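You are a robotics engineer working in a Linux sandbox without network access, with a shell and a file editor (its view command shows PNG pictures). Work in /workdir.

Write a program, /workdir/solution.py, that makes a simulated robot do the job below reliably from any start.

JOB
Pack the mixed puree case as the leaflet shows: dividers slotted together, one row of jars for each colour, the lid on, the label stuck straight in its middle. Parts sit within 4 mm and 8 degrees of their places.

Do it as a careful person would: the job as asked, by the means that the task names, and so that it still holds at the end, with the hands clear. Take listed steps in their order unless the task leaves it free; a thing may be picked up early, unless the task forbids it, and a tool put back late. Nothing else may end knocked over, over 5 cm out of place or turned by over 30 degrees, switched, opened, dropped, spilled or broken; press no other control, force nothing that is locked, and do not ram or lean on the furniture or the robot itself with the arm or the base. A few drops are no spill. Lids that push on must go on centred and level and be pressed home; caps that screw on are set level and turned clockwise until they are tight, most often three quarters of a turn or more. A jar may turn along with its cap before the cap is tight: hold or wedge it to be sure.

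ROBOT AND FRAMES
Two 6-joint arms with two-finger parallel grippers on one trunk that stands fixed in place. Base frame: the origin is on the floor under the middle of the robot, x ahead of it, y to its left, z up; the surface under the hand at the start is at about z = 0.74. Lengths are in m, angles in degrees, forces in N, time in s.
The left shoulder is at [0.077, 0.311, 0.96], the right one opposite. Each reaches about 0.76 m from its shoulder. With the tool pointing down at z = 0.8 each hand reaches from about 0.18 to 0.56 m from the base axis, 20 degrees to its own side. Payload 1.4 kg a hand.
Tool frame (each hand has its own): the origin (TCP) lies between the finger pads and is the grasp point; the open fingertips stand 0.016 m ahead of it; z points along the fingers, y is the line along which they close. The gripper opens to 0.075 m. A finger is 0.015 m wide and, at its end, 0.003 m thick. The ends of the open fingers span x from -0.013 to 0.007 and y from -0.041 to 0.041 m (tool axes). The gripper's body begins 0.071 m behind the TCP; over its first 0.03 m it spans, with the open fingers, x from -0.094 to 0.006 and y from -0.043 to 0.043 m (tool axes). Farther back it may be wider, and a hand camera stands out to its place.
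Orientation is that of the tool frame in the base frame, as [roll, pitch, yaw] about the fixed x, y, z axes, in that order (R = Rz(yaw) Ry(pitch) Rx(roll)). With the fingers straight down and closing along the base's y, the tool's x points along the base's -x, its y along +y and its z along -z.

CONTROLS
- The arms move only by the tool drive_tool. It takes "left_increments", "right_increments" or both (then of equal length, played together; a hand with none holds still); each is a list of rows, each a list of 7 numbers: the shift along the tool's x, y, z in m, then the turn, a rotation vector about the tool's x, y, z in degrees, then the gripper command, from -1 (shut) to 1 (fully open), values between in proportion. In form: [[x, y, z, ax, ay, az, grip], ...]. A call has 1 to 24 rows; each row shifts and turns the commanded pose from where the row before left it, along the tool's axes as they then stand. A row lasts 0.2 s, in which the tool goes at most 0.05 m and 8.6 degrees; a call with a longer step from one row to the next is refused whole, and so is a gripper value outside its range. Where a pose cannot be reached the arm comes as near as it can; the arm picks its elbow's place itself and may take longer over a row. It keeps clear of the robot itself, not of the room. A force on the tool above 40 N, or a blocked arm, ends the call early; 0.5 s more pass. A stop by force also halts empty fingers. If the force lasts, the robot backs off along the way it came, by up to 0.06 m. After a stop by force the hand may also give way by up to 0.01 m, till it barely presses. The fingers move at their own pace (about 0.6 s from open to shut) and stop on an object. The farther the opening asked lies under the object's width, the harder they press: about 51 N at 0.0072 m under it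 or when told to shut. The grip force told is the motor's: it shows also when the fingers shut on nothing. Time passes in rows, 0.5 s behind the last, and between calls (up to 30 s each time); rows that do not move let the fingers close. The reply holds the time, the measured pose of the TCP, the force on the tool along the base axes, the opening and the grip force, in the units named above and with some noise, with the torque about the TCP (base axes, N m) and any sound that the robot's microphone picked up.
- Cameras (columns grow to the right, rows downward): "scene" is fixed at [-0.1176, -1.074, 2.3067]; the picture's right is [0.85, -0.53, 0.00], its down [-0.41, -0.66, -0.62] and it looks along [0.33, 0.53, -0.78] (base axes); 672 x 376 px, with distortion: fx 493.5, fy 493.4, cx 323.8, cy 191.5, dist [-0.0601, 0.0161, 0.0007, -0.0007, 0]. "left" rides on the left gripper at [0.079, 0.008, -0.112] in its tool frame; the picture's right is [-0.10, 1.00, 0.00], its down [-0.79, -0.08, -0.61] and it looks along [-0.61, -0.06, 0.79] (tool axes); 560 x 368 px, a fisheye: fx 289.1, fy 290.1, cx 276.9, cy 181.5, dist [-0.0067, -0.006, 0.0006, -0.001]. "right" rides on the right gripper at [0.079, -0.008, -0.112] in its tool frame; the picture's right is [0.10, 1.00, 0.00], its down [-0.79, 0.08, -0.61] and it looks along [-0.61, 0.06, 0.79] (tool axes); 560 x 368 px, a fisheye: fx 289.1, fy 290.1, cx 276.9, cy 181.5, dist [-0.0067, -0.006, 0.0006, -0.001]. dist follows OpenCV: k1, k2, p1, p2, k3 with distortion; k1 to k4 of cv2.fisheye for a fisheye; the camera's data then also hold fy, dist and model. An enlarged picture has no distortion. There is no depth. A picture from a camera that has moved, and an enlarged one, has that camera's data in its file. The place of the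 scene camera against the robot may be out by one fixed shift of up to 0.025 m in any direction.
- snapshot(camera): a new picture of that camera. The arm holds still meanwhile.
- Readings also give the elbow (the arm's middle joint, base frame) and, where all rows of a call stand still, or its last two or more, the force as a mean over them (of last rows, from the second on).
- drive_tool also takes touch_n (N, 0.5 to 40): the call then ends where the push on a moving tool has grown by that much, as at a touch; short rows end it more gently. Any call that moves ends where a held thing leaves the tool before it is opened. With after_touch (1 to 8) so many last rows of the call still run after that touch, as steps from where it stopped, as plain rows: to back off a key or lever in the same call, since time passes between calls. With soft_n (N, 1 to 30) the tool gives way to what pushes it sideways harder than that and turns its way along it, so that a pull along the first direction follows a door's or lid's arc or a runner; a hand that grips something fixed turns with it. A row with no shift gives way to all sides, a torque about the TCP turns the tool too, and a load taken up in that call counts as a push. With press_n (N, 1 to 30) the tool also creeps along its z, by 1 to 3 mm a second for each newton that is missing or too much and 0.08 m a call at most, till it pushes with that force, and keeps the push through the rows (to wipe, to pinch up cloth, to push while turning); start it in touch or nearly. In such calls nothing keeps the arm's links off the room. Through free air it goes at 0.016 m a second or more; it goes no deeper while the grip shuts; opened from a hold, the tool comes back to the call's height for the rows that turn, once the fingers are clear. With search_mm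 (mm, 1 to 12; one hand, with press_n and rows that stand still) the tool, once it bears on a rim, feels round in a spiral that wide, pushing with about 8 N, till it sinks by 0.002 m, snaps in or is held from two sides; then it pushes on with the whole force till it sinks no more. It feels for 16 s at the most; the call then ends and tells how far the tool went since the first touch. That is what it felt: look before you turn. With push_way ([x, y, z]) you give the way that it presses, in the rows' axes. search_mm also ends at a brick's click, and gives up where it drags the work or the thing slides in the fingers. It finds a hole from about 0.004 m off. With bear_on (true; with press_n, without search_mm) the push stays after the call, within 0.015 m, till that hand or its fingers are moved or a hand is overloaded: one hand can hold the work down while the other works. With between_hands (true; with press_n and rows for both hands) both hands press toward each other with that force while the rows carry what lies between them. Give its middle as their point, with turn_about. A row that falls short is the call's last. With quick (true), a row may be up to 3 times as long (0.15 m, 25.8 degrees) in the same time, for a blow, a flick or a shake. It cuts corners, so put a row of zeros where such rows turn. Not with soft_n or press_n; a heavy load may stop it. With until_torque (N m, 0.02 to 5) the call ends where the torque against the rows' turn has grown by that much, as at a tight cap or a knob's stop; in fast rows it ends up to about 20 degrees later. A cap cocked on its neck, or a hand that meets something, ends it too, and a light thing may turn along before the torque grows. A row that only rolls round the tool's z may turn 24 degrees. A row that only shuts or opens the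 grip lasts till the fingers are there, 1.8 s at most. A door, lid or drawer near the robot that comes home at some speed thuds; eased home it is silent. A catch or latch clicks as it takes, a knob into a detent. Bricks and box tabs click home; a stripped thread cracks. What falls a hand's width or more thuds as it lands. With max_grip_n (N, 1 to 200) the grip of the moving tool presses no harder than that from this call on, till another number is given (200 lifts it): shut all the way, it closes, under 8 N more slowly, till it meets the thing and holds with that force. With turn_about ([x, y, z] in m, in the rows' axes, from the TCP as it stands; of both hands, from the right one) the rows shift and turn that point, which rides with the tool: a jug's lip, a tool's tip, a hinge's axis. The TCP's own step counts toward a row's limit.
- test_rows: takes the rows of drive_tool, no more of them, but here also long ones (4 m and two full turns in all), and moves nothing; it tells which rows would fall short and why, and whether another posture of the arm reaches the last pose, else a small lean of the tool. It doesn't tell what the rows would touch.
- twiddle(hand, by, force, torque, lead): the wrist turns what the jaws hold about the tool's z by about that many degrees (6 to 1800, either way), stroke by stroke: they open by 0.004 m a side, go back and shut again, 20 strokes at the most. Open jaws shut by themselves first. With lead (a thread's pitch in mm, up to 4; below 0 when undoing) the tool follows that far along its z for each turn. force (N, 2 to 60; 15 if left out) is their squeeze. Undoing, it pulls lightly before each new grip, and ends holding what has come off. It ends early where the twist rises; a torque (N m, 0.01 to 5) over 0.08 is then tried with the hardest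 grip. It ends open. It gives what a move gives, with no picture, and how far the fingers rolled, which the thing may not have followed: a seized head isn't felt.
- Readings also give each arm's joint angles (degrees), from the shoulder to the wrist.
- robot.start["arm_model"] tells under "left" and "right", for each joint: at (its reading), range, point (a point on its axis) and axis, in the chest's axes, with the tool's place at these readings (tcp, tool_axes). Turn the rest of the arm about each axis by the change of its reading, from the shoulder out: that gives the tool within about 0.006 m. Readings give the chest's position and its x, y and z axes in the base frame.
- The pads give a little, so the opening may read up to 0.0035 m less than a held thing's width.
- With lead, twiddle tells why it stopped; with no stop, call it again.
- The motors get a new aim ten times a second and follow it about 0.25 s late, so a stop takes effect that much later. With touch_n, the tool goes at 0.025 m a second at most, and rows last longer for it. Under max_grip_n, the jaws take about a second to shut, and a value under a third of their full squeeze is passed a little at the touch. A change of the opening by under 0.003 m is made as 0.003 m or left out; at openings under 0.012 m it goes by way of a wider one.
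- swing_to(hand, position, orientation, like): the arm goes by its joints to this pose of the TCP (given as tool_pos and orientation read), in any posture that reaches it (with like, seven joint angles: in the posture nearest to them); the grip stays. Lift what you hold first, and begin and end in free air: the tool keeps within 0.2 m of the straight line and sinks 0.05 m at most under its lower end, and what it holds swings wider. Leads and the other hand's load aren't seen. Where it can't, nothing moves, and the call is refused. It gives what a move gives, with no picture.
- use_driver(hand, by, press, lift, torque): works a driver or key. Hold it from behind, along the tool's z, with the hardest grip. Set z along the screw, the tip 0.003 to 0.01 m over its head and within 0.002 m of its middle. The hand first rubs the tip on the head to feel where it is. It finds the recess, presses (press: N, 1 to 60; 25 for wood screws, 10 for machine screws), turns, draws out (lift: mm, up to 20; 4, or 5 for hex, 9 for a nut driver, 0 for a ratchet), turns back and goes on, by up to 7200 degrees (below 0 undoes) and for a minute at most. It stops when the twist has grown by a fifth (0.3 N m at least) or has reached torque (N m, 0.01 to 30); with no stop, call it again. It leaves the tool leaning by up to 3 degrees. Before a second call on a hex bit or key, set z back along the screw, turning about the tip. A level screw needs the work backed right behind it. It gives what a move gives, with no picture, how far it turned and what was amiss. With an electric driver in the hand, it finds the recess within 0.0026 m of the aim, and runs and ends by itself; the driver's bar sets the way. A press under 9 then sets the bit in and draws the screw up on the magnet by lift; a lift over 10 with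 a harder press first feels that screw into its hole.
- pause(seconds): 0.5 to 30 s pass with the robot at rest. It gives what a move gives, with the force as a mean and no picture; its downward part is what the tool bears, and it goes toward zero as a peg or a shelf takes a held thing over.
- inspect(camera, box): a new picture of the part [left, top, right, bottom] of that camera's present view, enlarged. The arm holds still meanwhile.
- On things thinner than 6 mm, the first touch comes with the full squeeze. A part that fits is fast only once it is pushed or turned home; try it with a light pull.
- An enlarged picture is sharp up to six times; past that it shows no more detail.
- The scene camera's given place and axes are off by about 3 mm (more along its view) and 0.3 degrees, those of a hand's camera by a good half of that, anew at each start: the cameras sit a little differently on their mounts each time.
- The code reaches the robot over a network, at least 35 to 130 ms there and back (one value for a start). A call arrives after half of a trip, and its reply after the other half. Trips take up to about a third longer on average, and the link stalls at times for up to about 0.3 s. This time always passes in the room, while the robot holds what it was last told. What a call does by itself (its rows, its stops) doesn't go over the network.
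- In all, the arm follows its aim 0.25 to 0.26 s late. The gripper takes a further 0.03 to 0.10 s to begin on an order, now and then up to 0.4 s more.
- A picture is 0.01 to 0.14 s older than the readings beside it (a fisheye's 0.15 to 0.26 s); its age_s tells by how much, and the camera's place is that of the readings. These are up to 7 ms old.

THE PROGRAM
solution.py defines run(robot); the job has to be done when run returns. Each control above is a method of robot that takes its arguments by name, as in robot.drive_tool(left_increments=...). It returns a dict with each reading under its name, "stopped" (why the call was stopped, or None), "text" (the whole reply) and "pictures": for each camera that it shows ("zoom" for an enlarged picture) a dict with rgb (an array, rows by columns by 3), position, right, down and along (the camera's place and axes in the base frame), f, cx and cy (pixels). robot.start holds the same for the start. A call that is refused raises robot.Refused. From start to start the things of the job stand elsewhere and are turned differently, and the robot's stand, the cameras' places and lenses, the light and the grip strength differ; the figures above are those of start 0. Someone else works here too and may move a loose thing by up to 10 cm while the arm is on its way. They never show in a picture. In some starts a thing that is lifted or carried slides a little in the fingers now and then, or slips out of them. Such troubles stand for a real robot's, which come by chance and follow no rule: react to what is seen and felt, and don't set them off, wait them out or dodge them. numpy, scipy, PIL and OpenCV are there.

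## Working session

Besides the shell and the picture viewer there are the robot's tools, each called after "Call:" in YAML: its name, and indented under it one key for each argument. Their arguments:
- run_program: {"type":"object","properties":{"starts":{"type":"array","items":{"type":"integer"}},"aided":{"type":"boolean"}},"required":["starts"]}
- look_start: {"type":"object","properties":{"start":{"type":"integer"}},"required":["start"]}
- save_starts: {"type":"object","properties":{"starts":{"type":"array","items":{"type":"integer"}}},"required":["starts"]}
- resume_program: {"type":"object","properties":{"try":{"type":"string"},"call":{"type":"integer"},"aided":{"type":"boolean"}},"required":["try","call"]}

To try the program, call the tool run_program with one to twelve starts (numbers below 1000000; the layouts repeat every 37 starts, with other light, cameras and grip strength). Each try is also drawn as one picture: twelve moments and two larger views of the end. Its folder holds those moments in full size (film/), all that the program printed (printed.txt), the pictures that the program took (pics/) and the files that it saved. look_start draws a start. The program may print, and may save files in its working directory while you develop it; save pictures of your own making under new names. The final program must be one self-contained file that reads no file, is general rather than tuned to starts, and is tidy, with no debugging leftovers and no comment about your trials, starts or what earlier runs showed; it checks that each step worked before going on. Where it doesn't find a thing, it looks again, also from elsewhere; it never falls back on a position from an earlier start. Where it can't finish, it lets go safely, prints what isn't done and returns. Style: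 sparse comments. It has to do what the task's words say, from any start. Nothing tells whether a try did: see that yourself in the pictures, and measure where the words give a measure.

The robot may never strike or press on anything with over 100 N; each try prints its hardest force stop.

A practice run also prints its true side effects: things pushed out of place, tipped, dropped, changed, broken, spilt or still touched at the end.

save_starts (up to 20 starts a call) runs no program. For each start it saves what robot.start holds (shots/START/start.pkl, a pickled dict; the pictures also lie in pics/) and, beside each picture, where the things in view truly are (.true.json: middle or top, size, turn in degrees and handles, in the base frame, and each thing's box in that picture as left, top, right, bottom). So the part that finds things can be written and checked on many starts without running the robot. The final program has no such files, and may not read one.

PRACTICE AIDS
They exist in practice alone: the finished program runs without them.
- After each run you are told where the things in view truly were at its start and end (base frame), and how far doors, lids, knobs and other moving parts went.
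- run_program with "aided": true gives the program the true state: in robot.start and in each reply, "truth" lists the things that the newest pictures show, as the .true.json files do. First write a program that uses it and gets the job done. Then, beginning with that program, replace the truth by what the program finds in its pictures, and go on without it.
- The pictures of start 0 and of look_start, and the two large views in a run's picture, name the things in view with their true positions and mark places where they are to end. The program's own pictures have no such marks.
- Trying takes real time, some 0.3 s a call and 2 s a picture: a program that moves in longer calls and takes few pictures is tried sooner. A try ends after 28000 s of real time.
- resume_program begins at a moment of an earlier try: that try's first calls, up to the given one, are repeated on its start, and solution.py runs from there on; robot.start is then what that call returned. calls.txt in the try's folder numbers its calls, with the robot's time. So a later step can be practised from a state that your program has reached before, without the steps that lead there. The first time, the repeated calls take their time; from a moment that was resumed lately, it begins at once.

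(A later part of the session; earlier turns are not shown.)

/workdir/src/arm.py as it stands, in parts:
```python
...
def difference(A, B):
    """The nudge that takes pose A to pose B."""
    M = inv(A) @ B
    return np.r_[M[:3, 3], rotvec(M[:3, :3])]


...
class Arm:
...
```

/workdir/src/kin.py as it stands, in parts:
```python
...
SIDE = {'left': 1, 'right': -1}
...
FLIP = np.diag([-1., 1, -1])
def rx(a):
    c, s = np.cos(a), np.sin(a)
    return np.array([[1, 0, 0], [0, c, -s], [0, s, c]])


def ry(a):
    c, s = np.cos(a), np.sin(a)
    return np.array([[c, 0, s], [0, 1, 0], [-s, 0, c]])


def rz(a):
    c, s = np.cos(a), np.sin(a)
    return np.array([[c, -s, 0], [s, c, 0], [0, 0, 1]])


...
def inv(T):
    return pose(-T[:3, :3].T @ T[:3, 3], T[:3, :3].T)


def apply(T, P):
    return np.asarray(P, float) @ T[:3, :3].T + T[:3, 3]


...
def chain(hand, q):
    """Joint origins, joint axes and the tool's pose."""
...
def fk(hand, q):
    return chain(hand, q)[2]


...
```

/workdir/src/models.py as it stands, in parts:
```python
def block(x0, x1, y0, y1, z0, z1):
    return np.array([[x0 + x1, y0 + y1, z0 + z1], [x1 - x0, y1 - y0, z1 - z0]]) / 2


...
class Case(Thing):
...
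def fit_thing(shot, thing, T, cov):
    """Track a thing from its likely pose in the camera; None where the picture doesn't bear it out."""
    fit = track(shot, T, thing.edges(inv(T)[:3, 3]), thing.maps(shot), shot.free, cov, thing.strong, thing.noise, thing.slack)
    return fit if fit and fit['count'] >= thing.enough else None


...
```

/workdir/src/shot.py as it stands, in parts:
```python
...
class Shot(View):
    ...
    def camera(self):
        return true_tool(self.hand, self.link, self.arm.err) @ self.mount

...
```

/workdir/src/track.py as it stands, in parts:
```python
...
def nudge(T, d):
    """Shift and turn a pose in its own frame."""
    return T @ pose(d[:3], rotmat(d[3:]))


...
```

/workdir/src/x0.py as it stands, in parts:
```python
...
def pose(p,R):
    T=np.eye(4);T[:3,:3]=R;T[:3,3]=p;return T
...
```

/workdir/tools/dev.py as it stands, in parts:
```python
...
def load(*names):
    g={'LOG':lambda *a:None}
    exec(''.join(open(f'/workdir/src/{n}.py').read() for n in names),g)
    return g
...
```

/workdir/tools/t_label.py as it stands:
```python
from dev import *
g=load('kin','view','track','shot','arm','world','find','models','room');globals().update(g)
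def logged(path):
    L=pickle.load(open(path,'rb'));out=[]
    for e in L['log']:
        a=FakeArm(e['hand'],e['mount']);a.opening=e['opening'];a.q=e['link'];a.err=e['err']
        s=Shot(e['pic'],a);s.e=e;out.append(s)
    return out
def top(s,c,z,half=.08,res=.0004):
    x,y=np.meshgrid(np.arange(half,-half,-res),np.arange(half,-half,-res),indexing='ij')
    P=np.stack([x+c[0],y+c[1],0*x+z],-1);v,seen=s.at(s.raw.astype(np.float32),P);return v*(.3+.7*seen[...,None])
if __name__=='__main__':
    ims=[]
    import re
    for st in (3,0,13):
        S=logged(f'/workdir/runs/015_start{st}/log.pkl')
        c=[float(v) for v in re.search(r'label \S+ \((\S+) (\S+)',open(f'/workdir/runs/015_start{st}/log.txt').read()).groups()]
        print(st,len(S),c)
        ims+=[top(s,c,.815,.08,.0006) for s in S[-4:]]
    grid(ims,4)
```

View /tmp/m.png

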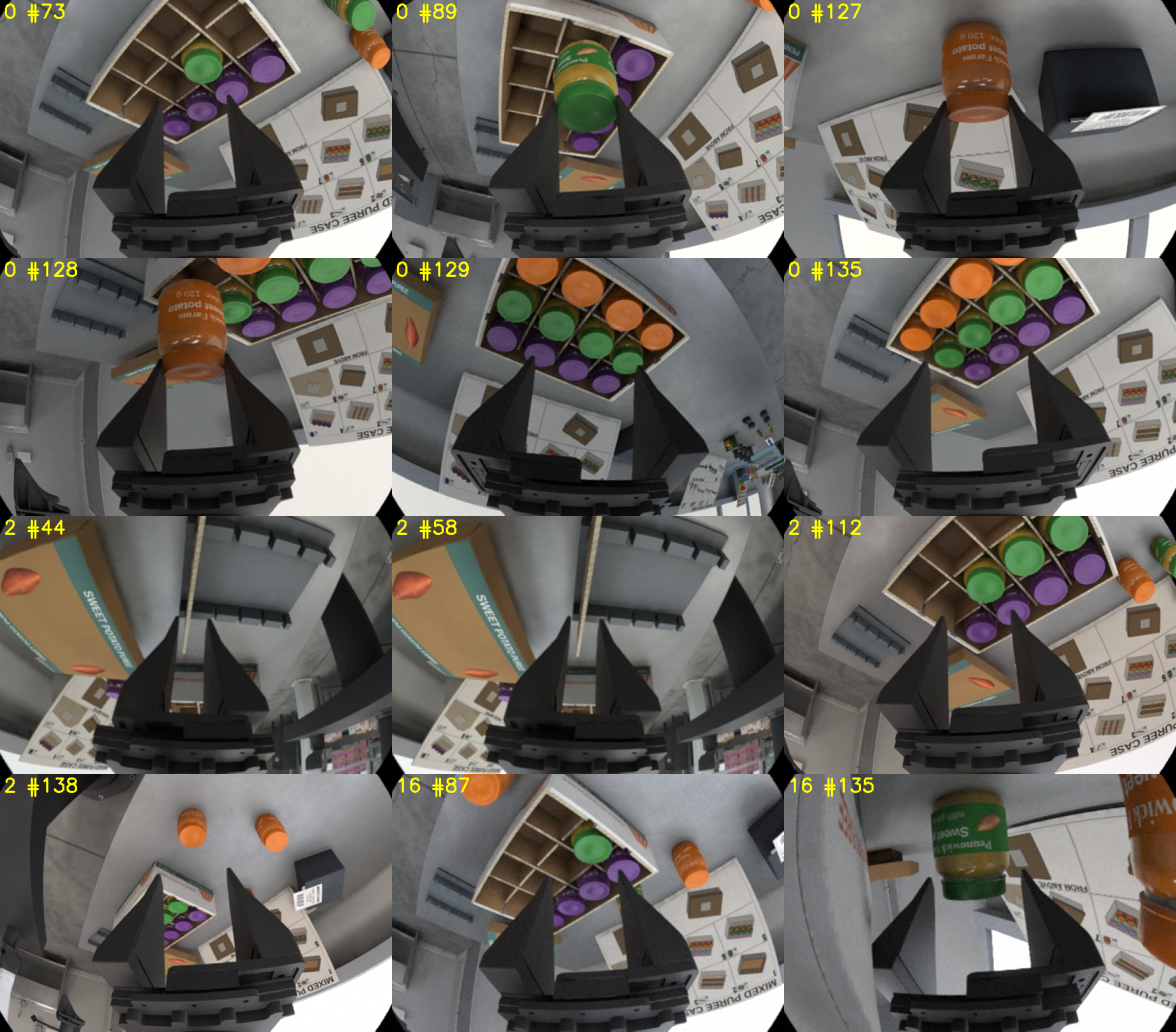

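```bash
cd /workdir; grep -E "^#(4[34]|5[78]|7[12]|12[6-9]|13[0-9]|140) " runs/032_start2/log.txt | grep -vE "check.*jar|sink" | cut -c1-150;  grep -E "^#(13[45]|14[89]|16[23]|17[67]) " runs/032_start16/log.txt | grep -vE "sink" | cut -c1-120
```

```text
#43 check right rack n39/47 odd3.0 d[1.1 2.2 0.6] [ 0.2 -0.  -0.1]
#44 check right rack n19/39 odd1.3 d[-0.1  1.  -0. ] [ 0.  -0.  -0.1]
#44 note trouble the rack is not where it was
#57 check right rack n38/47 odd1.9 d[ 1.   1.5 -0. ] [ 0.1 -0.  -0.1]
#58 check right rack n18/39 odd1.0 d[-0.1  0.8 -0. ] [ 0.  -0.  -0.1]
#58 note trouble the rack is not where it was
#71 check right rack n37/47 odd0.8 d[ 0.5  0.2 -0.1] [ 0.   0.  -0.1]
#72 check right rack n22/39 odd1.1 d[-0.2  0.9 -0. ] [ 0.   0.  -0.1]
#126 on cap [-0.4 -1.   0.7]
#126 width 0.044
#128 slide [-0.2  0.4  0.3] 0.8096 0.8116
#128 check left case n52/64 odd5.0 d[-4.1 -2.2  4.2] [-0.2  0.3 -0.5]
#129 check right case n123/138 odd2.1 d[ 0.1  0.1 -2. ] [ 0.3  0.2 -0.2]
#130 check left case n76/85 odd5.8 d[-8.6 -4.9  4.4] [-0.3  0.2 -0.5]
#130 spot left case None 0.237 (0.6130 -0.2870 0.7400|[ 0.  0. 90.])
#130 spot left case None 0.2322 (0.5890 -0.3290 0.7400|[  0.   0. 170.])
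#131 spot left case None 0.2766 (0.6070 -0.2330 0.7400|[ 0.  0. 85.])
#131 spot left case None 0.1962 (0.5740 -0.1970 0.7400|[  0.   0. 170.])
#132 spot left case None 0.2601 (0.6160 -0.2390 0.7400|[ 0.  0. 80.])
#132 spot left case None 0.2286 (0.5830 -0.2030 0.7400|[  0.   0. 170.])
#133 spot left case None 0.2781 (0.6490 -0.3380 0.7400|[  0.   0. 175.])
#133 spot left case None 0.257 (0.4720 -0.0230 0.7400|[ 0.  0. 85.])
#134 spot left case None 0.2907 (0.4720 -0.0200 0.7400|[ 0.  0. 85.])
#134 spot left case None 0.1692 (0.5020 -0.0590 0.7400|[  0.   0. 175.])
#135 spot left case None 0.1243 (0.6070 -0.2780 0.7400|[ 0.  0. 80.])
#135 spot left case None 0.1161 (0.5740 -0.2420 0.7400|[  0.   0. 170.])
#136 spot left case n37/105 odd2.3 d[-0.7  5.3  7.1] [-2.4  3.8 -1.8] 0.3538 (0.6160 -0.2330 0.7400|[ 0.  0. 80.])
#136 spot left case None 0.2515 (0.6100 -0.2960 0.7400|[ 0.  0. 85.])
#137 spot left case None 0.1071 (0.7690 0.4660 0.7400|[0. 0. 5.])
#137 spot left case None 0.08843 (0.7210 0.4600 0.7400|[0. 0. 5.])
#138 spot left case None 0.1113 (0.4480 -0.1490 0.7400|[ 0.  0. 85.])
#138 spot left case None 0.0938 (0.7240 0.0400 0.7400|[  0.   0. 105.])
#138 note trouble the case is not to be seen
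#139 check right case n105/105 odd0.9 d[-1.5  1.6 -0.6] [ 0.1  0.1 -0.1]
#134 check left green jar 4 n57/76 odd0.5 d[-0.9 -1.6  0. ] [-0.   0.  -0.2]
#135 check left green jar 4 n29/59 odd1.0 d[-2.  -2.4 -0.2] [0.  0.  0.3]
#135 note trouble the green jar 4 is not between the fingers
#148 check left green jar 4 n60/80 odd0.3 d[-0.8  0.1 -0.3] [-0.  0.  0.]
#149 check left green jar 4 n29/59 odd1.1 d[-2.1 -0.6 -0.8] [0.  0.  0.2]
#149 note trouble the green jar 4 is not between the fingers
#162 check left green jar 4 n59/80 odd1.0 d[-2.3 -2.5 -0.1] [-0.   0.   0.6]
#163 check left green jar 4 n29/60 odd1.4 d[-2.7 -1.7 -1.1] [0.  0.  0.1]
#163 note trouble the green jar 4 is not between the fingers
#176 check left green jar 4 n58/80 odd0.6 d[-1.8 -0.9 -0.2] [-0.   0.   0.1]
#177 check left green jar 4 n30/59 odd1.2 d[-2.4 -1.7 -0.8] [ 0.   0.  -0.4]
#177 on cap [-0.4 -0.5  0.8]
#177 width 0.044
```

```bash
cd /workdir/tools; cat > t_res.py <<'E'
import re,pickle,sys
from t_label import *
rows=[]
for r in sys.argv[1:]:
    L=pickle.load(open(f'/workdir/runs/{r}/log.pkl','rb'))['log']
    for l in open(f'/workdir/runs/{r}/log.txt'):
        m=re.match(r'#(\d+) check (\w+) case n(\d+)/(\d+) odd(\S+) d\[(.*?)\] \[(.*?)\]',l)
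        if m and int(m[1])>25:
            e=L[int(m[1])-1];C=e['things']['case'];d=C[:3,:3]@np.array(m[6].split(),float);a=C[:3,:3]@np.array(m[7].split(),float)
            h=e['held'].get(e['hand']);kind=0 if not h else 1 if 'strip' in h[0] else 2
            tilt=np.degrees(np.arccos(-e['tool'][2,2]))
            rows.append([kind,e['hand']=='left',tilt,float(m[5]),*d,*a])
R=np.array(rows)
for k in (0,1,2):
  for h in (0,1):
    m=(R[:,0]==k)&(R[:,1]==h)
    if m.any(): print(k,h,m.sum(),'mean',R[m,3:].mean(0).round(2),'sd',R[m,4:].std(0).round(2))
m=R[:,0]==2
print(R[m][np.argsort(R[m,2])][::3,1:].round(1))
print(L[60]['truth'][0])
E
python3 t_res.py 032_start{0,2,16,5}
```

```text
0 0 48 mean [ 0.94 -0.34  0.07 -0.36 -0.02  0.05 -0.01] sd [1.21 1.18 0.69 0.06 0.09 0.22]
0 1 58 mean [ 1.3  -0.12 -0.21 -0.07  0.01  0.06 -0.05] sd [1.67 1.86 1.04 0.08 0.09 0.36]
1 0 16 mean [ 1.25 -0.62 -0.48 -0.1  -0.06  0.07 -0.08] sd [1.22 1.34 0.9  0.05 0.1  0.19]
2 0 7 mean [ 0.86 -0.28  0.24  0.2   0.01 -0.01  0.19] sd [1.14 0.89 0.59 0.04 0.06 0.22]
2 1 39 mean [ 1.35  1.24 -0.09  0.24 -0.    0.    0.09] sd [1.68 1.68 1.15 0.09 0.11 0.23]
[[ 1.  14.9  0.5 -0.5 -0.4 -0.4  0.   0.   0. ]
 [ 1.  15.6  0.9 -0.6 -1.6 -0.6  0.1  0.1 -0.1]
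 [ 0.  15.7  1.3 -2.9  0.2 -0.8 -0.   0.1  0.5]
 [ 1.  15.9  1.5 -0.4 -1.2 -1.1  0.   0.1  0.1]
 [ 1.  16.7  0.8 -1.  -2.1 -0.3 -0.   0.1 -0.1]
 [ 0.  23.   1.4 -0.6  0.7  1.   0.   0.   0.5]
 [ 1.  23.5  1.1  0.6  1.  -0.8  0.   0.1  0.2]
 [ 0.  24.3  0.7 -0.1 -1.5  0.3  0.   0.  -0.1]
 [ 1.  30.7  5.   1.9 -4.2  4.2 -0.3 -0.2 -0.5]
 [ 1.  31.9  0.9  1.4  1.7 -0.5  0.1  0.   0.1]
 [ 1.  32.5  0.8  1.  -0.9  0.5  0.   0.  -0.1]
 [ 1.  38.4  3.1  7.9 -4.6  0.9 -0.1 -0.1  0. ]
 [ 1.  39.1  1.2  2.1 -1.1  0.8  0.  -0.1 -0.2]
 [ 1.  40.2  0.6  0.2 -1.9  0.   0.   0.   0. ]
 [ 1.  47.4  1.7  4.3  0.6  0.6  0.  -0.1  0.6]
 [ 1.  63.1  1.1  2.  -1.4  0.7  0.   0.   0.2]]
{'name': 'puree case', 'centre': [0.501, -0.073, 0.777], 'size': [0.241, 0.176, 0.075], 'yaw': -90.0, 'tilt': 0, 'foot_top_z': [0.74, 0.815]}
```

```bash
cd /workdir; grep -E "^#(1(0[6-9]|1[0-9]|2[0-6])) " runs/032_start2/log.txt | grep -vE "sink" | awk '/case|note|direct/ {print; next} /check/ {split($7,a,"odd"); if (a[2]>2 || $8 ~ /odd[3-9]/) print}' | cut -c1-110 | head -40; grep -c "^#123 check" runs/032_start2/log.txt; cd tools; python3 - <<'E'
from t_label import *
L=pickle.load(open('/workdir/runs/032_start2/log.pkl','rb'))['log']
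for k in (97,107,112,118,123,124,125,128,130,139,145,155,170):
    e=L[k-1]; t=[x for x in (e['truth'] or []) if 'case' in x['name']]
    print(k,e['hand'],(e['things']['case'][:2,3]*1e3).round(1),t and (t[0]['centre'],t[0]['yaw']), (e['err'][:3]*1e3).round(1),np.degrees(e['err'][3:12]).round(1))
E
```

```text
#106 check left case n98/98 odd1.1 d[ 2.6  1.7 -0.4] [ 0.  -0.1  0. ]
#107 check left case n101/101 odd1.7 d[-1.6  3.1 -0.9] [ 0.1 -0.  -0.2]
#107 direct green jar 2 left 24 (0.356 -0.168 0) (0.875 -0.886 0) [-28.5  -0. ]
#111 check left case n66/82 odd0.6 d[ 1.3 -0.9  0.2] [-0.  -0.   0.1]
#112 check left case n92/92 odd1.3 d[-2.6 -2.1  0.5] [ 0. -0.  0.]
#112 note trouble the green jar 2 is not seen in its cell
#113 check right case n103/103 odd0.8 d[ 2.1  1.8 -0.4] [ 0.1  0.  -0.2]
#119 check left case n101/101 odd1.3 d[ 2.2  0.4 -0.7] [ 0.1 -0.   0.4]
#124 direct green jar 4 left 32 (0.628 -0.136 0) (1.26 -1.13 0) [-85.5  -0. ]
0
97 left [475.4 -23.9] ([0.482, -0.024, 0.777], -94.0) [ 11.8   1.  -12.6] [-0.1 -0.4  0.4  0.5  0.6 -0.9  6.2 -1.5  0.1]
107 left [476.5 -25.1] ([0.482, -0.024, 0.777], -94.0) [ 11.7   0.9 -12.2] [-0.1 -0.5  0.4  0.5  0.6 -0.9  6.2 -1.5  0.1]
112 left [474.9 -25.4] ([0.482, -0.024, 0.777], -94.0) [ 11.7   0.9 -12. ] [-0.1 -0.5  0.4  0.5  0.6 -0.9  6.2 -1.5  0.1]
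118 right [475.3 -25.7] ([0.482, -0.024, 0.777], -94.0) [-6.4 -2.4 -2.9] [ 0.2 -1.1  0.2  0.1  0.6 -0.   0.6 -0.9 -0.2]
123 left [475.5 -23.8] ([0.482, -0.024, 0.777], -94.0) [ 11.6   0.9 -12.1] [-0.1 -0.5  0.4  0.4  0.6 -1.   6.2 -1.5  0.2]
124 left [475.5 -23.8] ([0.482, -0.024, 0.777], -94.0) [ 11.6   0.9 -12.1] [-0.1 -0.5  0.4  0.4  0.6 -1.   6.2 -1.5  0.2]
125 left [475.  -24.3] ([0.482, -0.024, 0.777], -94.0) [ 11.2   0.8 -12.1] [-0.1 -0.5  0.3  0.4  0.6 -1.   6.2 -1.5  0.2]
128 left [474.9 -24.3] ([0.482, -0.024, 0.777], -94.0) [ 11.2   0.9 -11.9] [-0.1 -0.5  0.4  0.4  0.6 -1.   6.2 -1.5  0.2]
130 left [475.2 -24. ] ([0.482, -0.024, 0.777], -94.0) [ 11.3   0.9 -11.9] [-0.1 -0.6  0.4  0.4  0.6 -0.9  6.2 -1.5  0.2]
139 right [475.2 -24. ] ([0.482, -0.024, 0.777], -94.0) [-6.8 -2.8 -2.7] [ 0.1 -1.1  0.2  0.2  0.6  0.2  0.4 -1.  -0.2]
145 left [473.8 -25.3] ([0.482, -0.024, 0.777], -94.0) [ 11.3   0.9 -11.9] [-0.1 -0.6  0.4  0.4  0.6 -1.   6.2 -1.5  0.2]
155 left [474.  -24.1] ([0.482, -0.024, 0.777], -94.0) [ 10.7   0.9 -11.8] [-0.2 -0.6  0.4  0.4  0.7 -0.9  6.2 -1.5  0.2]
170 left [475.5 -25.8] ([0.482, -0.024, 0.777], -94.0) [ 10.9   0.9 -10.4] [-0.2 -0.6  0.4  0.4  0.7 -0.7  6.1 -1.5  0.2]
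```

```bash
cd /workdir/tools; cat > t_cal.py <<'E'
import re,pickle,sys,os
from t_label import *
def collect(r):
    f=f'/tmp/cal_{r}.pkl'
    if os.path.exists(f): return pickle.load(open(f,'rb'))
    out=[];case=Case();truth=None
    for k,s in enumerate(logged(f'/workdir/runs/{r}/log.pkl')):
        e=s.e
        if 'case' not in e['things']: continue
        t=[x for x in (e['truth'] or []) if 'case' in x['name']]
        if not t: continue
        T=inv(s.camera())@e['things']['case']
        if np.linalg.norm(T[:3,3])>.45: continue
        fit=fit_thing(s,case,T,ROUGH)
        if fit and fit['share']>.8 and fit['count']>55:
            h=e['held'].get(e['hand'])
            out.append(dict(k=k+1,hand=e['hand'],link=e['link'],q=e['q'],mount=e['mount'],T=fit['T'],info=fit['info'],pull=fit['pull'],xy=t[0]['centre'][:2],yaw=yaw_of(e['things']['case']),w=.17*bool(h and 'jar' in h[0])))
    pickle.dump(out,open(f,'wb'));return out
ROUGH = np.diag([.005, .005, .005, .01, .01, .02]) ** 2
def yaw_of(T): return np.arctan2(T[1,0],T[0,0])
def torques(hand,q,w):
    o,a,T=chain(hand,q)
    P=[((o[1]+o[2])/2,1.2,2),((o[2]+o[3])/2,1.,3),((o[3]+o[4])/2,.45,4),(apply(T,[-.044,0,-.15]),.4,5),(apply(T,[-.03,0,-.09]),.7,6),(T[:3,3],w,6)]
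    return np.array([sum(np.cross(a[j],p-o[j])[2]*-9.81*m for p,m,n in P if j<n) for j in range(6)])
def model(hand,d,x):
    q=d['link'];base=pose([.06,.3*SIDE[hand],.96])
    tau=d['tau'];sg=np.tanh(tau/.1)
    q=q+x[6:12]+x[18:24]*(q-[0,.4,1.4,1.,1.57,0])+x[24:30]*tau+x[30:36]*(d['link']-d['q'])/Arm.PLAY+x[36:42]*sg+x[42:48]*np.sin(q)+x[48:54]*np.cos(q)+x[54:60]*np.sin(2*q)+x[60:66]*np.cos(2*q)
    return nudge(nudge(base,x[:6])@inv(base)@fk(hand,q),x[12:18])@nudge(d['mount'],x[66:72])
S0=[.01]*3+[.012,.025,.008]+[.008,.015,.015,.05,.025,.01]+[.003]*3+[.005,.005,.04]
J=np.diag([.0004]*3+[.0012]*3)**2
def solve(D,hand,extra):
    S=np.r_[S0,np.zeros(54)]
    for k,v in extra.items(): S[k:k+6]=v
    on=np.flatnonzero(S)
    Ws=[]
    for d in D:
        R,p=d['T'][:3,:3].T,d['T'][:3,3];A=np.block([[R,-R@np.cross(np.eye(3),p)],[np.zeros((3,3)),R]])
        Ws.append(np.linalg.inv(np.linalg.cholesky(np.linalg.inv(d['info']+1e-3*np.eye(6))+A@J@A.T+np.diag([.0004,.0004,0,0,0,.01])**2)))
    def raw(z):
        x=np.zeros(72);x[on]=z*S[on]
        return np.array([difference(inv(model(hand,d,x))@pose([*d['xy'],.74],rz(d['yaw'])),d['T'])+d['pull'] for d in D])
    f=lambda z:np.r_[np.concatenate([W@r for W,r in zip(Ws,raw(z))]),z]
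    z=np.zeros(len(on))
    for _ in range(3):
        r=f(z);A=np.array([f(z+1e-3*e)-r for e in np.eye(len(z))]).T/1e-3;z=z-np.linalg.lstsq(A,r,rcond=None)[0]
    x=np.zeros(72);x[on]=z*S[on];r=f(z)
    return x,raw(z),r@r,np.linalg.slogdet(A.T@A)[1]
if __name__=='__main__':
  for r in sys.argv[1:]:
    for hand in SIDE:
        D=[d for d in collect(r) if d['hand']==hand]
        for d in D: d['tau']=torques(hand,d['link'],d['w'])
        out=[]
        for name,extra in dict(none={},lin={18:.007},lin3={18:.03},tau={24:[0,.005,.005,.03,.03,.03]},play={18:.007,30:.005},sg={18:.007,36:.01},harm={42:.01,48:.01},harm2={54:.005,60:.005},mnt={18:.007,66:[.002]*3+[.003]*3},taupl={24:[0,.005,.005,.03,.03,.03],30:.005}).items():
            x,res,chi,ld=solve(D,hand,extra);out.append('%s %.0f(%.1f)'%(name,chi+ld,np.sqrt((res[:,:3]**2).sum(1).mean())*1e3))
            if name=='taupl': keep=x
        print(r,hand,len(D),*out);print('     off',np.degrees(keep[6:12]).round(1),'tau',np.degrees(keep[24:30]).round(2),'play',np.degrees(keep[30:36]).round(2),'base',(keep[:3]*1e3).round(),np.degrees(keep[3:6]).round(1),flush=True)
E
export OMP_NUM_THREADS=1; (python3 t_cal.py 032_start{0,2} > /tmp/a.txt 2>&1 & python3 t_cal.py 032_start{16,5} >/tmp/b.txt 2>&1; wait); cat /tmp/a.txt /tmp/b.txt
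```

```text
Traceback (most recent call last):
  File "/workdir/tools/t_cal.py", line 56, in <module>
    x,res,chi,ld=solve(D,hand,extra);out.append('%s %.0f(%.1f)'%(name,chi+ld,np.sqrt((res[:,:3]**2).sum(1).mean())*1e3))
                 ~~~~~^^^^^^^^^^^^^^
  File "/workdir/tools/t_cal.py", line 39, in solve
    Ws.append(np.linalg.inv(np.linalg.cholesky(np.linalg.inv(d['info']+1e-3*np.eye(6))+A@J@A.T+np.diag([.0004,.0004,0,0,0,.01])**2)))
                            ~~~~~~~~~~~~~~~~~~^^^^^^^^^^^^^^^^^^^^^^^^^^^^^^^^^^^^^^^^^^^^^^^^^^^^^^^^^^^^^^^^^^^^^^^^^^^^^^^^^^^^^
numpy.linalg.LinAlgError: Matrix is not positive definite
032_start16 left 29 none 311(8.1) lin 310(8.1) lin3 320(8.2) tau 317(8.1) play 265(8.0) sg 309(8.1) harm 307(8.1) harm2 305(8.0) mnt 310(8.1) taupl 269(8.0)
     off [ 0.2  0.7  1.   0.9 -0.3  0.2] tau [ 0.    0.04 -0.11  0.27  1.1  -0.04] play [-0.12 -0.1  -0.03 -0.1  -0.1  -0.2 ] base [3. 1. 6.] [ 0.1 -0.7  0.2]
032_start16 right 57 none 318(1.5) lin 308(1.6) lin3 320(1.6) tau 305(1.7) play 297(1.5) sg 314(1.7) harm 311(1.6) harm2 313(1.6) mnt 309(1.6) taupl 293(1.6)
     off [-0.1 -0.4  0.1 -2.   1.6 -0.1] tau [ 0.    0.08 -0.    0.35  0.52 -0.12] play [-0.03 -0.07 -0.03 -0.04  0.02 -0.06] base [-8. -4. -2.] [-0.2 -0.9 -0.1]
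032_start5 left 28 none 252(4.5) lin 252(4.3) lin3 265(4.3) tau 258(4.5) play 263(4.4) sg 250(4.3) harm 255(4.3) harm2 256(4.3) mnt 253(4.3) taupl 265(4.5)
     off [ 0.1  0.9  0.5 -0.2  0.1 -0.2] tau [ 0.    0.01  0.06  0.42  1.26 -0.01] play [-0.07 -0.05 -0.04  0.03 -0.01 -0.1 ] base [ 0. -4.  0.] [ 0.  -1.6  0.1]
032_start5 right 37 none 353(2.8) lin 349(2.7) lin3 364(2.7) tau 347(2.7) play 357(2.7) sg 353(2.7) harm 359(2.8) harm2 363(2.8) mnt 351(2.7) taupl 350(2.7)
     off [-0.2  0.1  0.5  1.6  2.1  0.1] tau [ 0.    0.06 -0.01  0.35  1.26 -0.03] play [-0.06 -0.07 -0.06 -0.04  0.03  0.02] base [ 9. -3. -4.] [ 0.1 -1.3 -0.2]
```

```bash
cd /workdir/tools; python3 - <<'E'
s=open('t_cal.py').read()
s=s.replace("np.linalg.inv(d['info']+1e-3*np.eye(6))+","np.linalg.inv(d['info']+1e2*np.eye(6))+")
s=s.replace("fit['count']>55:","fit['count']>55 and np.trace(np.linalg.inv(fit['info']+1e-3*np.eye(6))[:3,:3])<.002**2:")
open('t_cal.py','w').write(s)
E
rm /tmp/cal_*; export OMP_NUM_THREADS=1; (python3 t_cal.py 032_start{0,2} > /tmp/a.txt 2>&1 & python3 t_cal.py 032_start{16,5} >/tmp/b.txt 2>&1; wait); cat /tmp/a.txt /tmp/b.txt | cut -c1-200; python3 - <<'E'
from t_cal import *
D=[d for d in collect('032_start2') if d['hand']=='left']
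for d in D: d['tau']=torques('left',d['link'],d['w'])
x,res,_,_=solve(D,'left',{24:[0,.005,.005,.03,.03,.03],30:.005})
for d,r in zip(D,res): print(d['k'],d['w'],np.degrees(d['link']).round(),(r[:3]*1e3).round(1),np.degrees(r[3:]).round(1))
E
```

```text
032_start0 left 26 none 237(1.4) lin 233(1.4) lin3 244(1.4) tau 230(1.4) play 234(1.3) sg 236(1.4) harm 235(1.4) harm2 232(1.3) mnt 234(1.4) taupl 233(1.3)
     off [ 0.2  0.7 -0.1 -4.2 -0.1 -0. ] tau [ 0.    0.02  0.05  0.65  0.46 -0.01] play [-0.08 -0.04  0.   -0.03  0.06  0.05] base [-18.  -0.   5.] [ 0.4 -1.1  0.2]
032_start0 right 45 none 317(1.2) lin 307(1.1) lin3 319(1.1) tau 302(1.1) play 308(1.0) sg 299(1.1) harm 307(1.1) harm2 306(1.1) mnt 308(1.1) taupl 313(1.1)
     off [-0.1 -0.2 -0.1 -1.2  0.2 -0.2] tau [ 0.    0.05  0.1   0.41  1.39 -0.04] play [-0.05 -0.04 -0.02 -0.03 -0.06 -0.11] base [-5. -2. -4.] [-0.2 -1.2 -0.1]
032_start2 left 23 none 540(2.7) lin 504(2.5) lin3 497(2.5) tau 529(2.6) play 475(2.2) sg 495(2.5) harm 457(2.3) harm2 432(2.2) mnt 504(2.5) taupl 498(2.4)
     off [ 0.4  0.  -0.5  7.  -1.5  0.1] tau [ 0.    0.06 -0.2   0.45  2.68  0.36] play [-0.15 -0.09 -0.04 -0.09  0.05 -0.07] base [ 21.   2. -10.] [-0.  -0.4  0.4]
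032_start2 right 30 none 319(1.5) lin 312(1.5) lin3 326(1.5) tau 308(1.5) play 281(1.3) sg 316(1.5) harm 320(1.5) harm2 321(1.5) mnt 313(1.5) taupl 288(1.4)
     off [ 0.1 -0.8  0.7 -0.1 -0.9 -0.2] tau [ 0.    0.07  0.03  0.49  0.96 -0.02] play [-0.04 -0.1  -0.03 -0.02 -0.01 -0.11] base [ 2. -0. -3.] [-0.  -1.   0.1]
032_start16 left 22 none 224(1.4) lin 209(1.3) lin3 217(1.3) tau 225(1.4) play 187(1.1) sg 210(1.3) harm 208(1.3) harm2 207(1.2) mnt 209(1.3) taupl 193(1.1)
     off [ 0.4  0.3  0.1  1.4 -0.6  0.2] tau [ 0.    0.05 -0.08  0.56  0.79  0.05] play [-0.14 -0.05  0.   -0.18 -0.05 -0.06] base [1. 0. 2.] [ 0.3 -0.9  0.4]
032_start16 right 48 none 277(1.0) lin 265(1.0) lin3 278(1.0) tau 263(1.0) play 255(0.9) sg 271(1.0) harm 271(1.0) harm2 271(1.0) mnt 266(1.0) taupl 250(0.9)
     off [-0.1 -0.7 -0.5 -1.8  1.7 -0.1] tau [ 0.    0.09  0.07  0.32  0.39 -0.11] play [-0.02 -0.08 -0.04 -0.04  0.03 -0.12] base [-8. -4. -3.] [-0.4 -0.7 -0.1]
032_start5 left 16 none 181(1.5) lin 179(1.5) lin3 191(1.5) tau 183(1.5) play 181(1.3) sg 180(1.5) harm 182(1.5) harm2 181(1.4) mnt 180(1.5) taupl 187(1.3)
     off [ 0.1  0.6  0.6 -0.4 -0.  -0.2] tau [0.   0.01 0.13 0.43 0.7  0.  ] play [-0.1  -0.07 -0.08  0.06 -0.01 -0.07] base [ 2. -5.  0.] [ 0.1 -1.7  0.1]
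032_start5 right 29 none 295(1.7) lin 297(1.6) lin3 311(1.6) tau 299(1.6) play 301(1.5) sg 300(1.6) harm 305(1.6) harm2 305(1.6) mnt 298(1.6) taupl 298(1.5)
     off [-0.1  0.2  0.1  1.4  2.   0.1] tau [0.   0.04 0.09 0.11 1.25 0.05] play [-0.03 -0.07 -0.01 -0.03  0.07  0.11] base [ 9. -4. -3.] [ 0.1 -1.1 -0.1]
14 0.0 [-32.  30.  74.  54.  75. -46.] [ 1.  -0.1  0.2] [0.2 0.3 0.1]
15 0.0 [-44.  50.  41.  74. 100.  38.] [ 1.1  1.7 -1. ] [-0.  -0.6  0.6]
51 0.0 [-42.  40.  62.  60.  92.   1.] [-0.6 -1.3  0.5] [-0.1  0.2 -0. ]
65 0.0 [-42.  40.  61.  60.  92.   0.] [ 0.7  0.9 -1.1] [ 0.1 -0.  -0. ]
80 0.17 [-35.  50.  50.  50.  92.  -0.] [ 1.   0.4 -0.8] [-0.1 -0.   0.1]
81 0.0 [-35.  46.  53.  56.  92.  -0.] [-0.7  1.5  0.9] [-0.   0.3 -0.9]
86 0.0 [-40.  47.  54.  49.  92.   0.] [0.9 3.3 0.9] [ 0.4 -0.1  0.3]
91 0.0 [-32.   2. 129.   2.  76. -19.] [-1.  -2.4 -0.3] [-0.2 -0.   0.2]
101 0.17 [-37.  49.  51.  60.  86. -21.] [-1.   0.3 -0.4] [-0.1  0.2 -0.1]
102 0.0 [-38.  56.  35.  77.  92.   0.] [-1.1 -2.1  0.5] [ 0.1 -0.3  0.1]
106 0.17 [-30.  44.  59.  60.  78. -51.] [ 0.2 -1.3 -0.2] [-0.   0.2 -0.3]
107 0.0 [-32.  44.  56.  66.  92.   0.] [-0.3 -0.2 -1.1] [-0.2  0.  -0.1]
111 0.17 [-42.  49.  53.  49.  87. -10.] [ 0.2  0.4 -0.6] [ 0.1  0.1 -0. ]
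112 0.0 [-43.  57.  34.  70.  91.   0.] [-1.3 -1.1 -0.2] [ 0.  -0.2 -0.1]
119 0.0 [-41.  44.  54.  62.  92.   0.] [ 1.2 -0.1 -0.9] [0.1 0.  0.3]
130 0.0 [-48.  59.  29.  67.  92.   0.] [-3.7 -3.2  3.8] [-0.2  0.2 -0.2]
145 0.0 [-41.  44.  54.  62.  92.   0.] [ 1.7 -0.2 -0.9] [-0.1 -0.1  0. ]
154 0.17 [-47.  45.  57.  57.  97.  19.] [1.8 0.5 0.1] [-0.1 -0.3 -0.1]
155 0.0 [-47.  49.  46.  71.  91.   0.] [-0.5  2.5 -1.4] [ 0.2  0.  -0.6]
159 0.17 [-42.  37.  71.  51.  97.  19.] [-0.  -1.2  2.2] [-0.2 -0.   0.2]
160 0.0 [-42.  38.  65.  63.  91.   0.] [-1.5  2.5 -0.8] [ 0.3 -0.1 -0.5]
164 0.17 [-36.  33.  77.  59. 107.  70.] [ 0.1 -1.5  1.1] [-0.2 -0.6  0.7]
170 0.0 [-52.  54.  38.  69.  91.  -0.] [ 1.9  0.  -1.1] [ 0.2 -0.   0.6]
```

```bash
cd /workdir/tools; python3 - <<'E'
from t_label import *
for r in ('032_start0','032_start2','032_start16'):
  L=pickle.load(open(f'/workdir/runs/{r}/log.pkl','rb'))['log']
  for h in SIDE:
    d=np.degrees([e['q']-e['q0'] for e in L if e['hand']==h]);p=np.degrees([e['link']-e['q'] for e in L if e['hand']==h])
    dp=np.array([fk(h,e['q'])[:3,3]-fk(h,e['q0'])[:3,3] for e in L if e['hand']==h])*1e3
    print(r,h,'mean',d.mean(0).round(2),'sd',d.std(0).round(2),'dp',dp.mean(0).round(2),dp.std(0).round(2),'|play|',abs(p).mean(0).round(2))
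E
python3 - <<'E'
import pickle
s=pickle.load(open('/workdir/shots/2/start.pkl','rb'))
print({k:v for k,v in s.items() if k.startswith('left')}); print({k:v for k,v in s['pictures']['left'].items() if k!='rgb'})
E
```

```text
032_start0 left mean [-0.   -0.01  0.06 -0.03 -0.   -0.04] sd [0.02 0.07 0.13 0.08 0.04 0.04] dp [-0.1   0.07 -0.13] [0.24 0.14 0.25] |play| [0.12 0.05 0.04 0.04 0.05 0.07]
032_start0 right mean [ 0.01  0.01 -0.04  0.07 -0.03 -0.07] sd [0.03 0.1  0.17 0.13 0.05 0.05] dp [-0.09 -0.04  0.15] [0.21 0.19 0.17] |play| [0.11 0.06 0.04 0.04 0.05 0.06]
032_start2 left mean [ 0.01  0.02  0.   -0.01 -0.    0.02] sd [0.04 0.08 0.14 0.09 0.05 0.05] dp [ 0.03  0.02 -0.2 ] [0.19 0.18 0.14] |play| [0.1  0.05 0.04 0.04 0.05 0.07]
032_start2 right mean [-0.    0.06 -0.14  0.1   0.06  0.05] sd [0.04 0.09 0.17 0.12 0.04 0.05] dp [0.1  0.15 0.19] [0.18 0.27 0.17] |play| [0.1  0.05 0.04 0.04 0.05 0.07]
032_start16 left mean [ 0.01 -0.13  0.26 -0.18 -0.07  0.07] sd [0.03 0.15 0.3  0.19 0.06 0.05] dp [-0.17 -0.05 -0.01] [0.3  0.22 0.2 ] |play| [0.11 0.06 0.05 0.04 0.05 0.07]
032_start16 right mean [ 0.01 -0.03  0.09 -0.06 -0.01  0.05] sd [0.03 0.09 0.16 0.09 0.05 0.04] dp [-0.14 -0.01 -0.2 ] [0.25 0.2  0.18] |play| [0.12 0.06 0.05 0.04 0.05 0.06]
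{'left_tool_pos': [0.268, 0.4581, 0.9715], 'left_orientation': [-179.9, -0.5, -179.4], 'left_wrist_force': [0.3, -0.1, 0.0], 'left_torque': [0.02, 0.0, 0.02], 'left_opening': 0.075, 'left_grip_force': 0.0, 'left_joint angles': [-32.1, 6.0, 0.0, 100.3, 74.2, 90.2, -31.5], 'left_elbow': [0.0999, 0.3249, 1.2229]}
{'position': array([0.19  , 0.4651, 1.084 ]), 'right': array([ 0.0875,  0.9962, -0.0025]), 'down': array([ 0.7933, -0.0681,  0.6051]), 'along': array([ 0.6026, -0.055 , -0.7961]), 'f': 289.1, 'cx': 276.9, 'cy': 181.5, 'fy': 290.1, 'dist': array([-0.0067, -0.006 ,  0.0006, -0.001 ]), 'model': 'fisheye', 'age_s': 0.256}
```

```bash
cd /workdir/tools; cat > t_cal2.py <<'E'
from t_cal import *
for r in sys.argv[1:]:
    P=pickle.load(open(f'/workdir/runs/{r}/log.pkl','rb'));L,M=P['log'],P['moves']
    for hand in SIDE:
        D=[d for d in collect(r) if d['hand']==hand];out=[]
        for d in D:
            m=[m for m in M if m['hand']==hand and m['k']<d['k']][-1];d['way']=m['way'];d['l0']=d['link'];d['qp']=d['q'];d['qr']=L[d['k']-1]['q0']
        for name,src,rule in (('old','qp',None),('pic0','qp',0),('picway','qp',1),('readway','qr',1)):
            for d in D:
                d['q']=d[src];d['link']=d['l0'] if rule is None else d['q']-rule*d['way']*Arm.PLAY;d['tau']=torques(hand,d['link'],d['w'])
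            x,res,chi,ld=solve(D,hand,{18:.005,24:[0,.002,.002,.015,.03,.005]});out.append('%s %.0f(%.1f)'%(name,chi+ld,np.sqrt((res[:,:3]**2).sum(1).mean())*1e3))
        x,res,chi,ld=solve(D,hand,{18:.005,24:[0,.002,.002,.015,.03,.005],30:.002})
        print(r,hand,len(D),*out,'%.0f'%(chi+ld),'play',np.degrees(Arm.PLAY+x[30:36]).round(2),'tau',np.degrees(x[25:30]).round(2),flush=True)
E
export OMP_NUM_THREADS=1; (python3 t_cal2.py 032_start{0,2} > /tmp/a.txt 2>&1 & python3 t_cal2.py 032_start{16,5} >/tmp/b.txt 2>&1; wait); cat /tmp/a.txt /tmp/b.txt | cut -c1-220
```

```text
032_start0 left 26 old 224(1.4) pic0 226(1.4) picway 185(1.2) readway 187(1.2) 190 play [0.09 0.05 0.02 0.02 0.11 0.15] tau [ 0.05  0.    0.62 -0.16  0.  ]
032_start0 right 45 old 294(1.1) pic0 310(1.2) picway 208(0.8) readway 191(0.7) 207 play [0.16 0.06 0.03 0.07 0.1  0.04] tau [ 0.05  0.03  0.02  0.72 -0.  ]
032_start2 left 23 old 506(2.5) pic0 473(2.4) picway 433(2.2) readway 415(2.2) 387 play [ 0.16  0.08 -0.16 -0.02  0.11 -0.04] tau [ 0.05 -0.17  0.67  1.89  0.01]
032_start2 right 30 old 309(1.5) pic0 285(1.4) picway 196(1.0) readway 186(0.9) 186 play [0.16 0.1  0.02 0.07 0.14 0.05] tau [ 0.07  0.01  0.15 -0.12 -0.  ]
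032_start16 left 22 old 211(1.3) pic0 175(1.2) picway 133(0.8) readway 135(0.8) 135 play [ 0.12  0.08 -0.01  0.01  0.08  0.08] tau [ 0.05 -0.    0.47  0.18  0.  ]
032_start16 right 48 old 263(1.0) pic0 284(1.1) picway 182(0.7) readway 180(0.7) 189 play [0.15 0.06 0.02 0.02 0.12 0.04] tau [ 0.06  0.01  0.15 -0.05 -0.  ]
032_start5 left 16 old 180(1.5) pic0 166(1.4) picway 121(0.9) readway 120(0.8) 127 play [0.14 0.09 0.03 0.04 0.12 0.15] tau [ 0.05  0.05  0.35 -0.47 -0.  ]
032_start5 right 29 old 298(1.6) pic0 312(1.7) picway 198(1.1) readway 195(1.1) 199 play [0.15 0.1  0.02 0.02 0.12 0.13] tau [0.08 0.02 0.05 0.62 0.  ]
```

```bash
cd /workdir/tools; cat > t_cal3.py <<'E'
import t_cal
from t_cal import *
PL=np.radians([.15,.08,.02,.03,.11,.09])
def model(hand,d,x):
    q=d['link'];base=pose([.06,.3*SIDE[hand],.96])
    q=q+x[6:12]+x[18:24]*(q-[0,.4,1.4,1.,1.57,0])+(x[24:30]+np.radians([0,.06,.02,.35,.3,0]))*d['tau']
    T=nudge(base,x[:6])@pose(R=rz(q[0]));T=nudge(T,x[30:36])@pose([.02,0,0],ry(q[1]))@pose([0,0,.264]);T=nudge(T,x[36:42])@pose(R=ry(q[2]-np.pi/2))@pose([.245,0,.06])
    T=nudge(T,x[42:48])@pose(R=ry(q[3]-np.pi/2))@pose([0,0,-.074]);T=nudge(T,x[48:54])@pose(R=rx(q[4]-np.pi/2));T=nudge(T,x[54:60])@pose(R=rz(q[5])@FLIP)@pose([.044,0,.1663])
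    return nudge(T,x[12:18])@nudge(d['mount'],x[66:72])
t_cal.model=model
def data(r,hand):
    P=pickle.load(open(f'/workdir/runs/{r}/log.pkl','rb'));L,M=P['log'],P['moves']
    D=[d for d in collect(r) if d['hand']==hand]
    for d in D:
        m=[m for m in M if m['hand']==hand and m['k']<d['k']][-1];d['link']=L[d['k']-1]['q0']-m['way']*PL;d['tau']=torques(hand,d['link'],d['w'])
    return D
if __name__=='__main__':
  for r in sys.argv[1:]:
    for hand in SIDE:
        D=data(r,hand);out=[];t=[.002]*3+[0]*3;a=[0]*3+[.005]*3
        for name,extra in dict(none={},lin={18:.005},lin2={18:.02},tau={24:[0,.001,.001,.01,.02,.005]},len={30:t,36:t,42:t,48:t,54:t},ax={30:a,36:a,42:a,48:a,54:a},mnt={66:[.002]*3+[.003]*3}).items():
            x,res,chi,ld=solve(D,hand,extra);out.append('%s %.0f(%.1f)'%(name,chi+ld,np.sqrt((res[:,:3]**2).sum(1).mean())*1e3))
        print(r,hand,len(D),*out,flush=True)
E
export OMP_NUM_THREADS=1; (python3 t_cal3.py 032_start{0,2} > /tmp/a.txt 2>&1 & python3 t_cal3.py 032_start{16,5} >/tmp/b.txt 2>&1; wait); cat /tmp/a.txt /tmp/b.txt | cut -c1-220; python3 - <<'E'
from t_cal3 import *
D=data('032_start2','left')
x,res,_,_=solve(D,'left',{18:.005})
for d,r in zip(D,res):
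    if np.linalg.norm(r[:3])>.0022 or abs(r[5])>.008: print(d['k'],d['w'],np.degrees(d['link']).round(),(r[:3]*1e3).round(1),np.degrees(r[3:]).round(1))
print((x[:3]*1e3).round(),np.degrees(x[3:12]).round(1),(x[12:15]*1e3).round(),np.degrees(x[15:18]).round(1))
E
```

```text
032_start0 left 26 none 174(1.3) lin 177(1.2) lin2 189(1.2) tau 179(1.2) len 177(1.2) ax 173(1.2) mnt 175(1.3)
032_start0 right 45 none 185(0.7) lin 188(0.7) lin2 201(0.7) tau 190(0.7) len 190(0.7) ax 192(0.7) mnt 187(0.7)
032_start2 left 23 none 442(2.4) lin 415(2.2) lin2 400(2.1) tau 426(2.3) len 430(2.3) ax 431(2.3) mnt 443(2.4)
032_start2 right 30 none 163(0.9) lin 168(0.9) lin2 180(0.9) tau 169(0.9) len 169(0.9) ax 171(0.9) mnt 164(0.9)
032_start16 left 22 none 117(0.8) lin 117(0.7) lin2 127(0.7) tau 120(0.7) len 118(0.7) ax 120(0.8) mnt 118(0.8)
032_start16 right 48 none 158(0.7) lin 167(0.7) lin2 181(0.7) tau 164(0.7) len 171(0.6) ax 167(0.6) mnt 160(0.7)
032_start5 left 16 none 103(0.8) lin 107(0.7) lin2 120(0.7) tau 107(0.7) len 109(0.7) ax 109(0.8) mnt 105(0.8)
032_start5 right 29 none 172(1.1) lin 176(1.1) lin2 189(1.0) tau 175(1.1) len 182(1.1) ax 180(1.1) mnt 174(1.1)
81 0.0 [-35.  46.  53.  56.  92.  -0.] [-0.2  1.6 -0.3] [ 0.1  0.3 -1. ]
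86 0.0 [-40.  47.  54.  49.  92.   0.] [0.7 2.7 0. ] [ 0.4 -0.1  0.2]
91 0.0 [-32.   2. 129.   2.  76. -19.] [-1.4 -2.3  0. ] [-0.2  0.1  0. ]
102 0.0 [-38.  56.  35.  76.  91.   0.] [-1.8 -2.   0.7] [ 0.  -0.1  0.1]
130 0.0 [-48.  59.  29.  67.  92.   0.] [-4.1 -3.1  3.8] [-0.2  0.4 -0.2]
170 0.0 [-52.  54.  38.  69.  91.  -0.] [ 0.8  1.4 -1. ] [ 0.1 -0.1  0.5]
[ 22.   4. -17.] [-0.1 -0.8  0.1  0.1  0.2 -2.6  7.8 -1.5  0.1] [-1. -1. -3.] [-0.   0.  -1.8]
```

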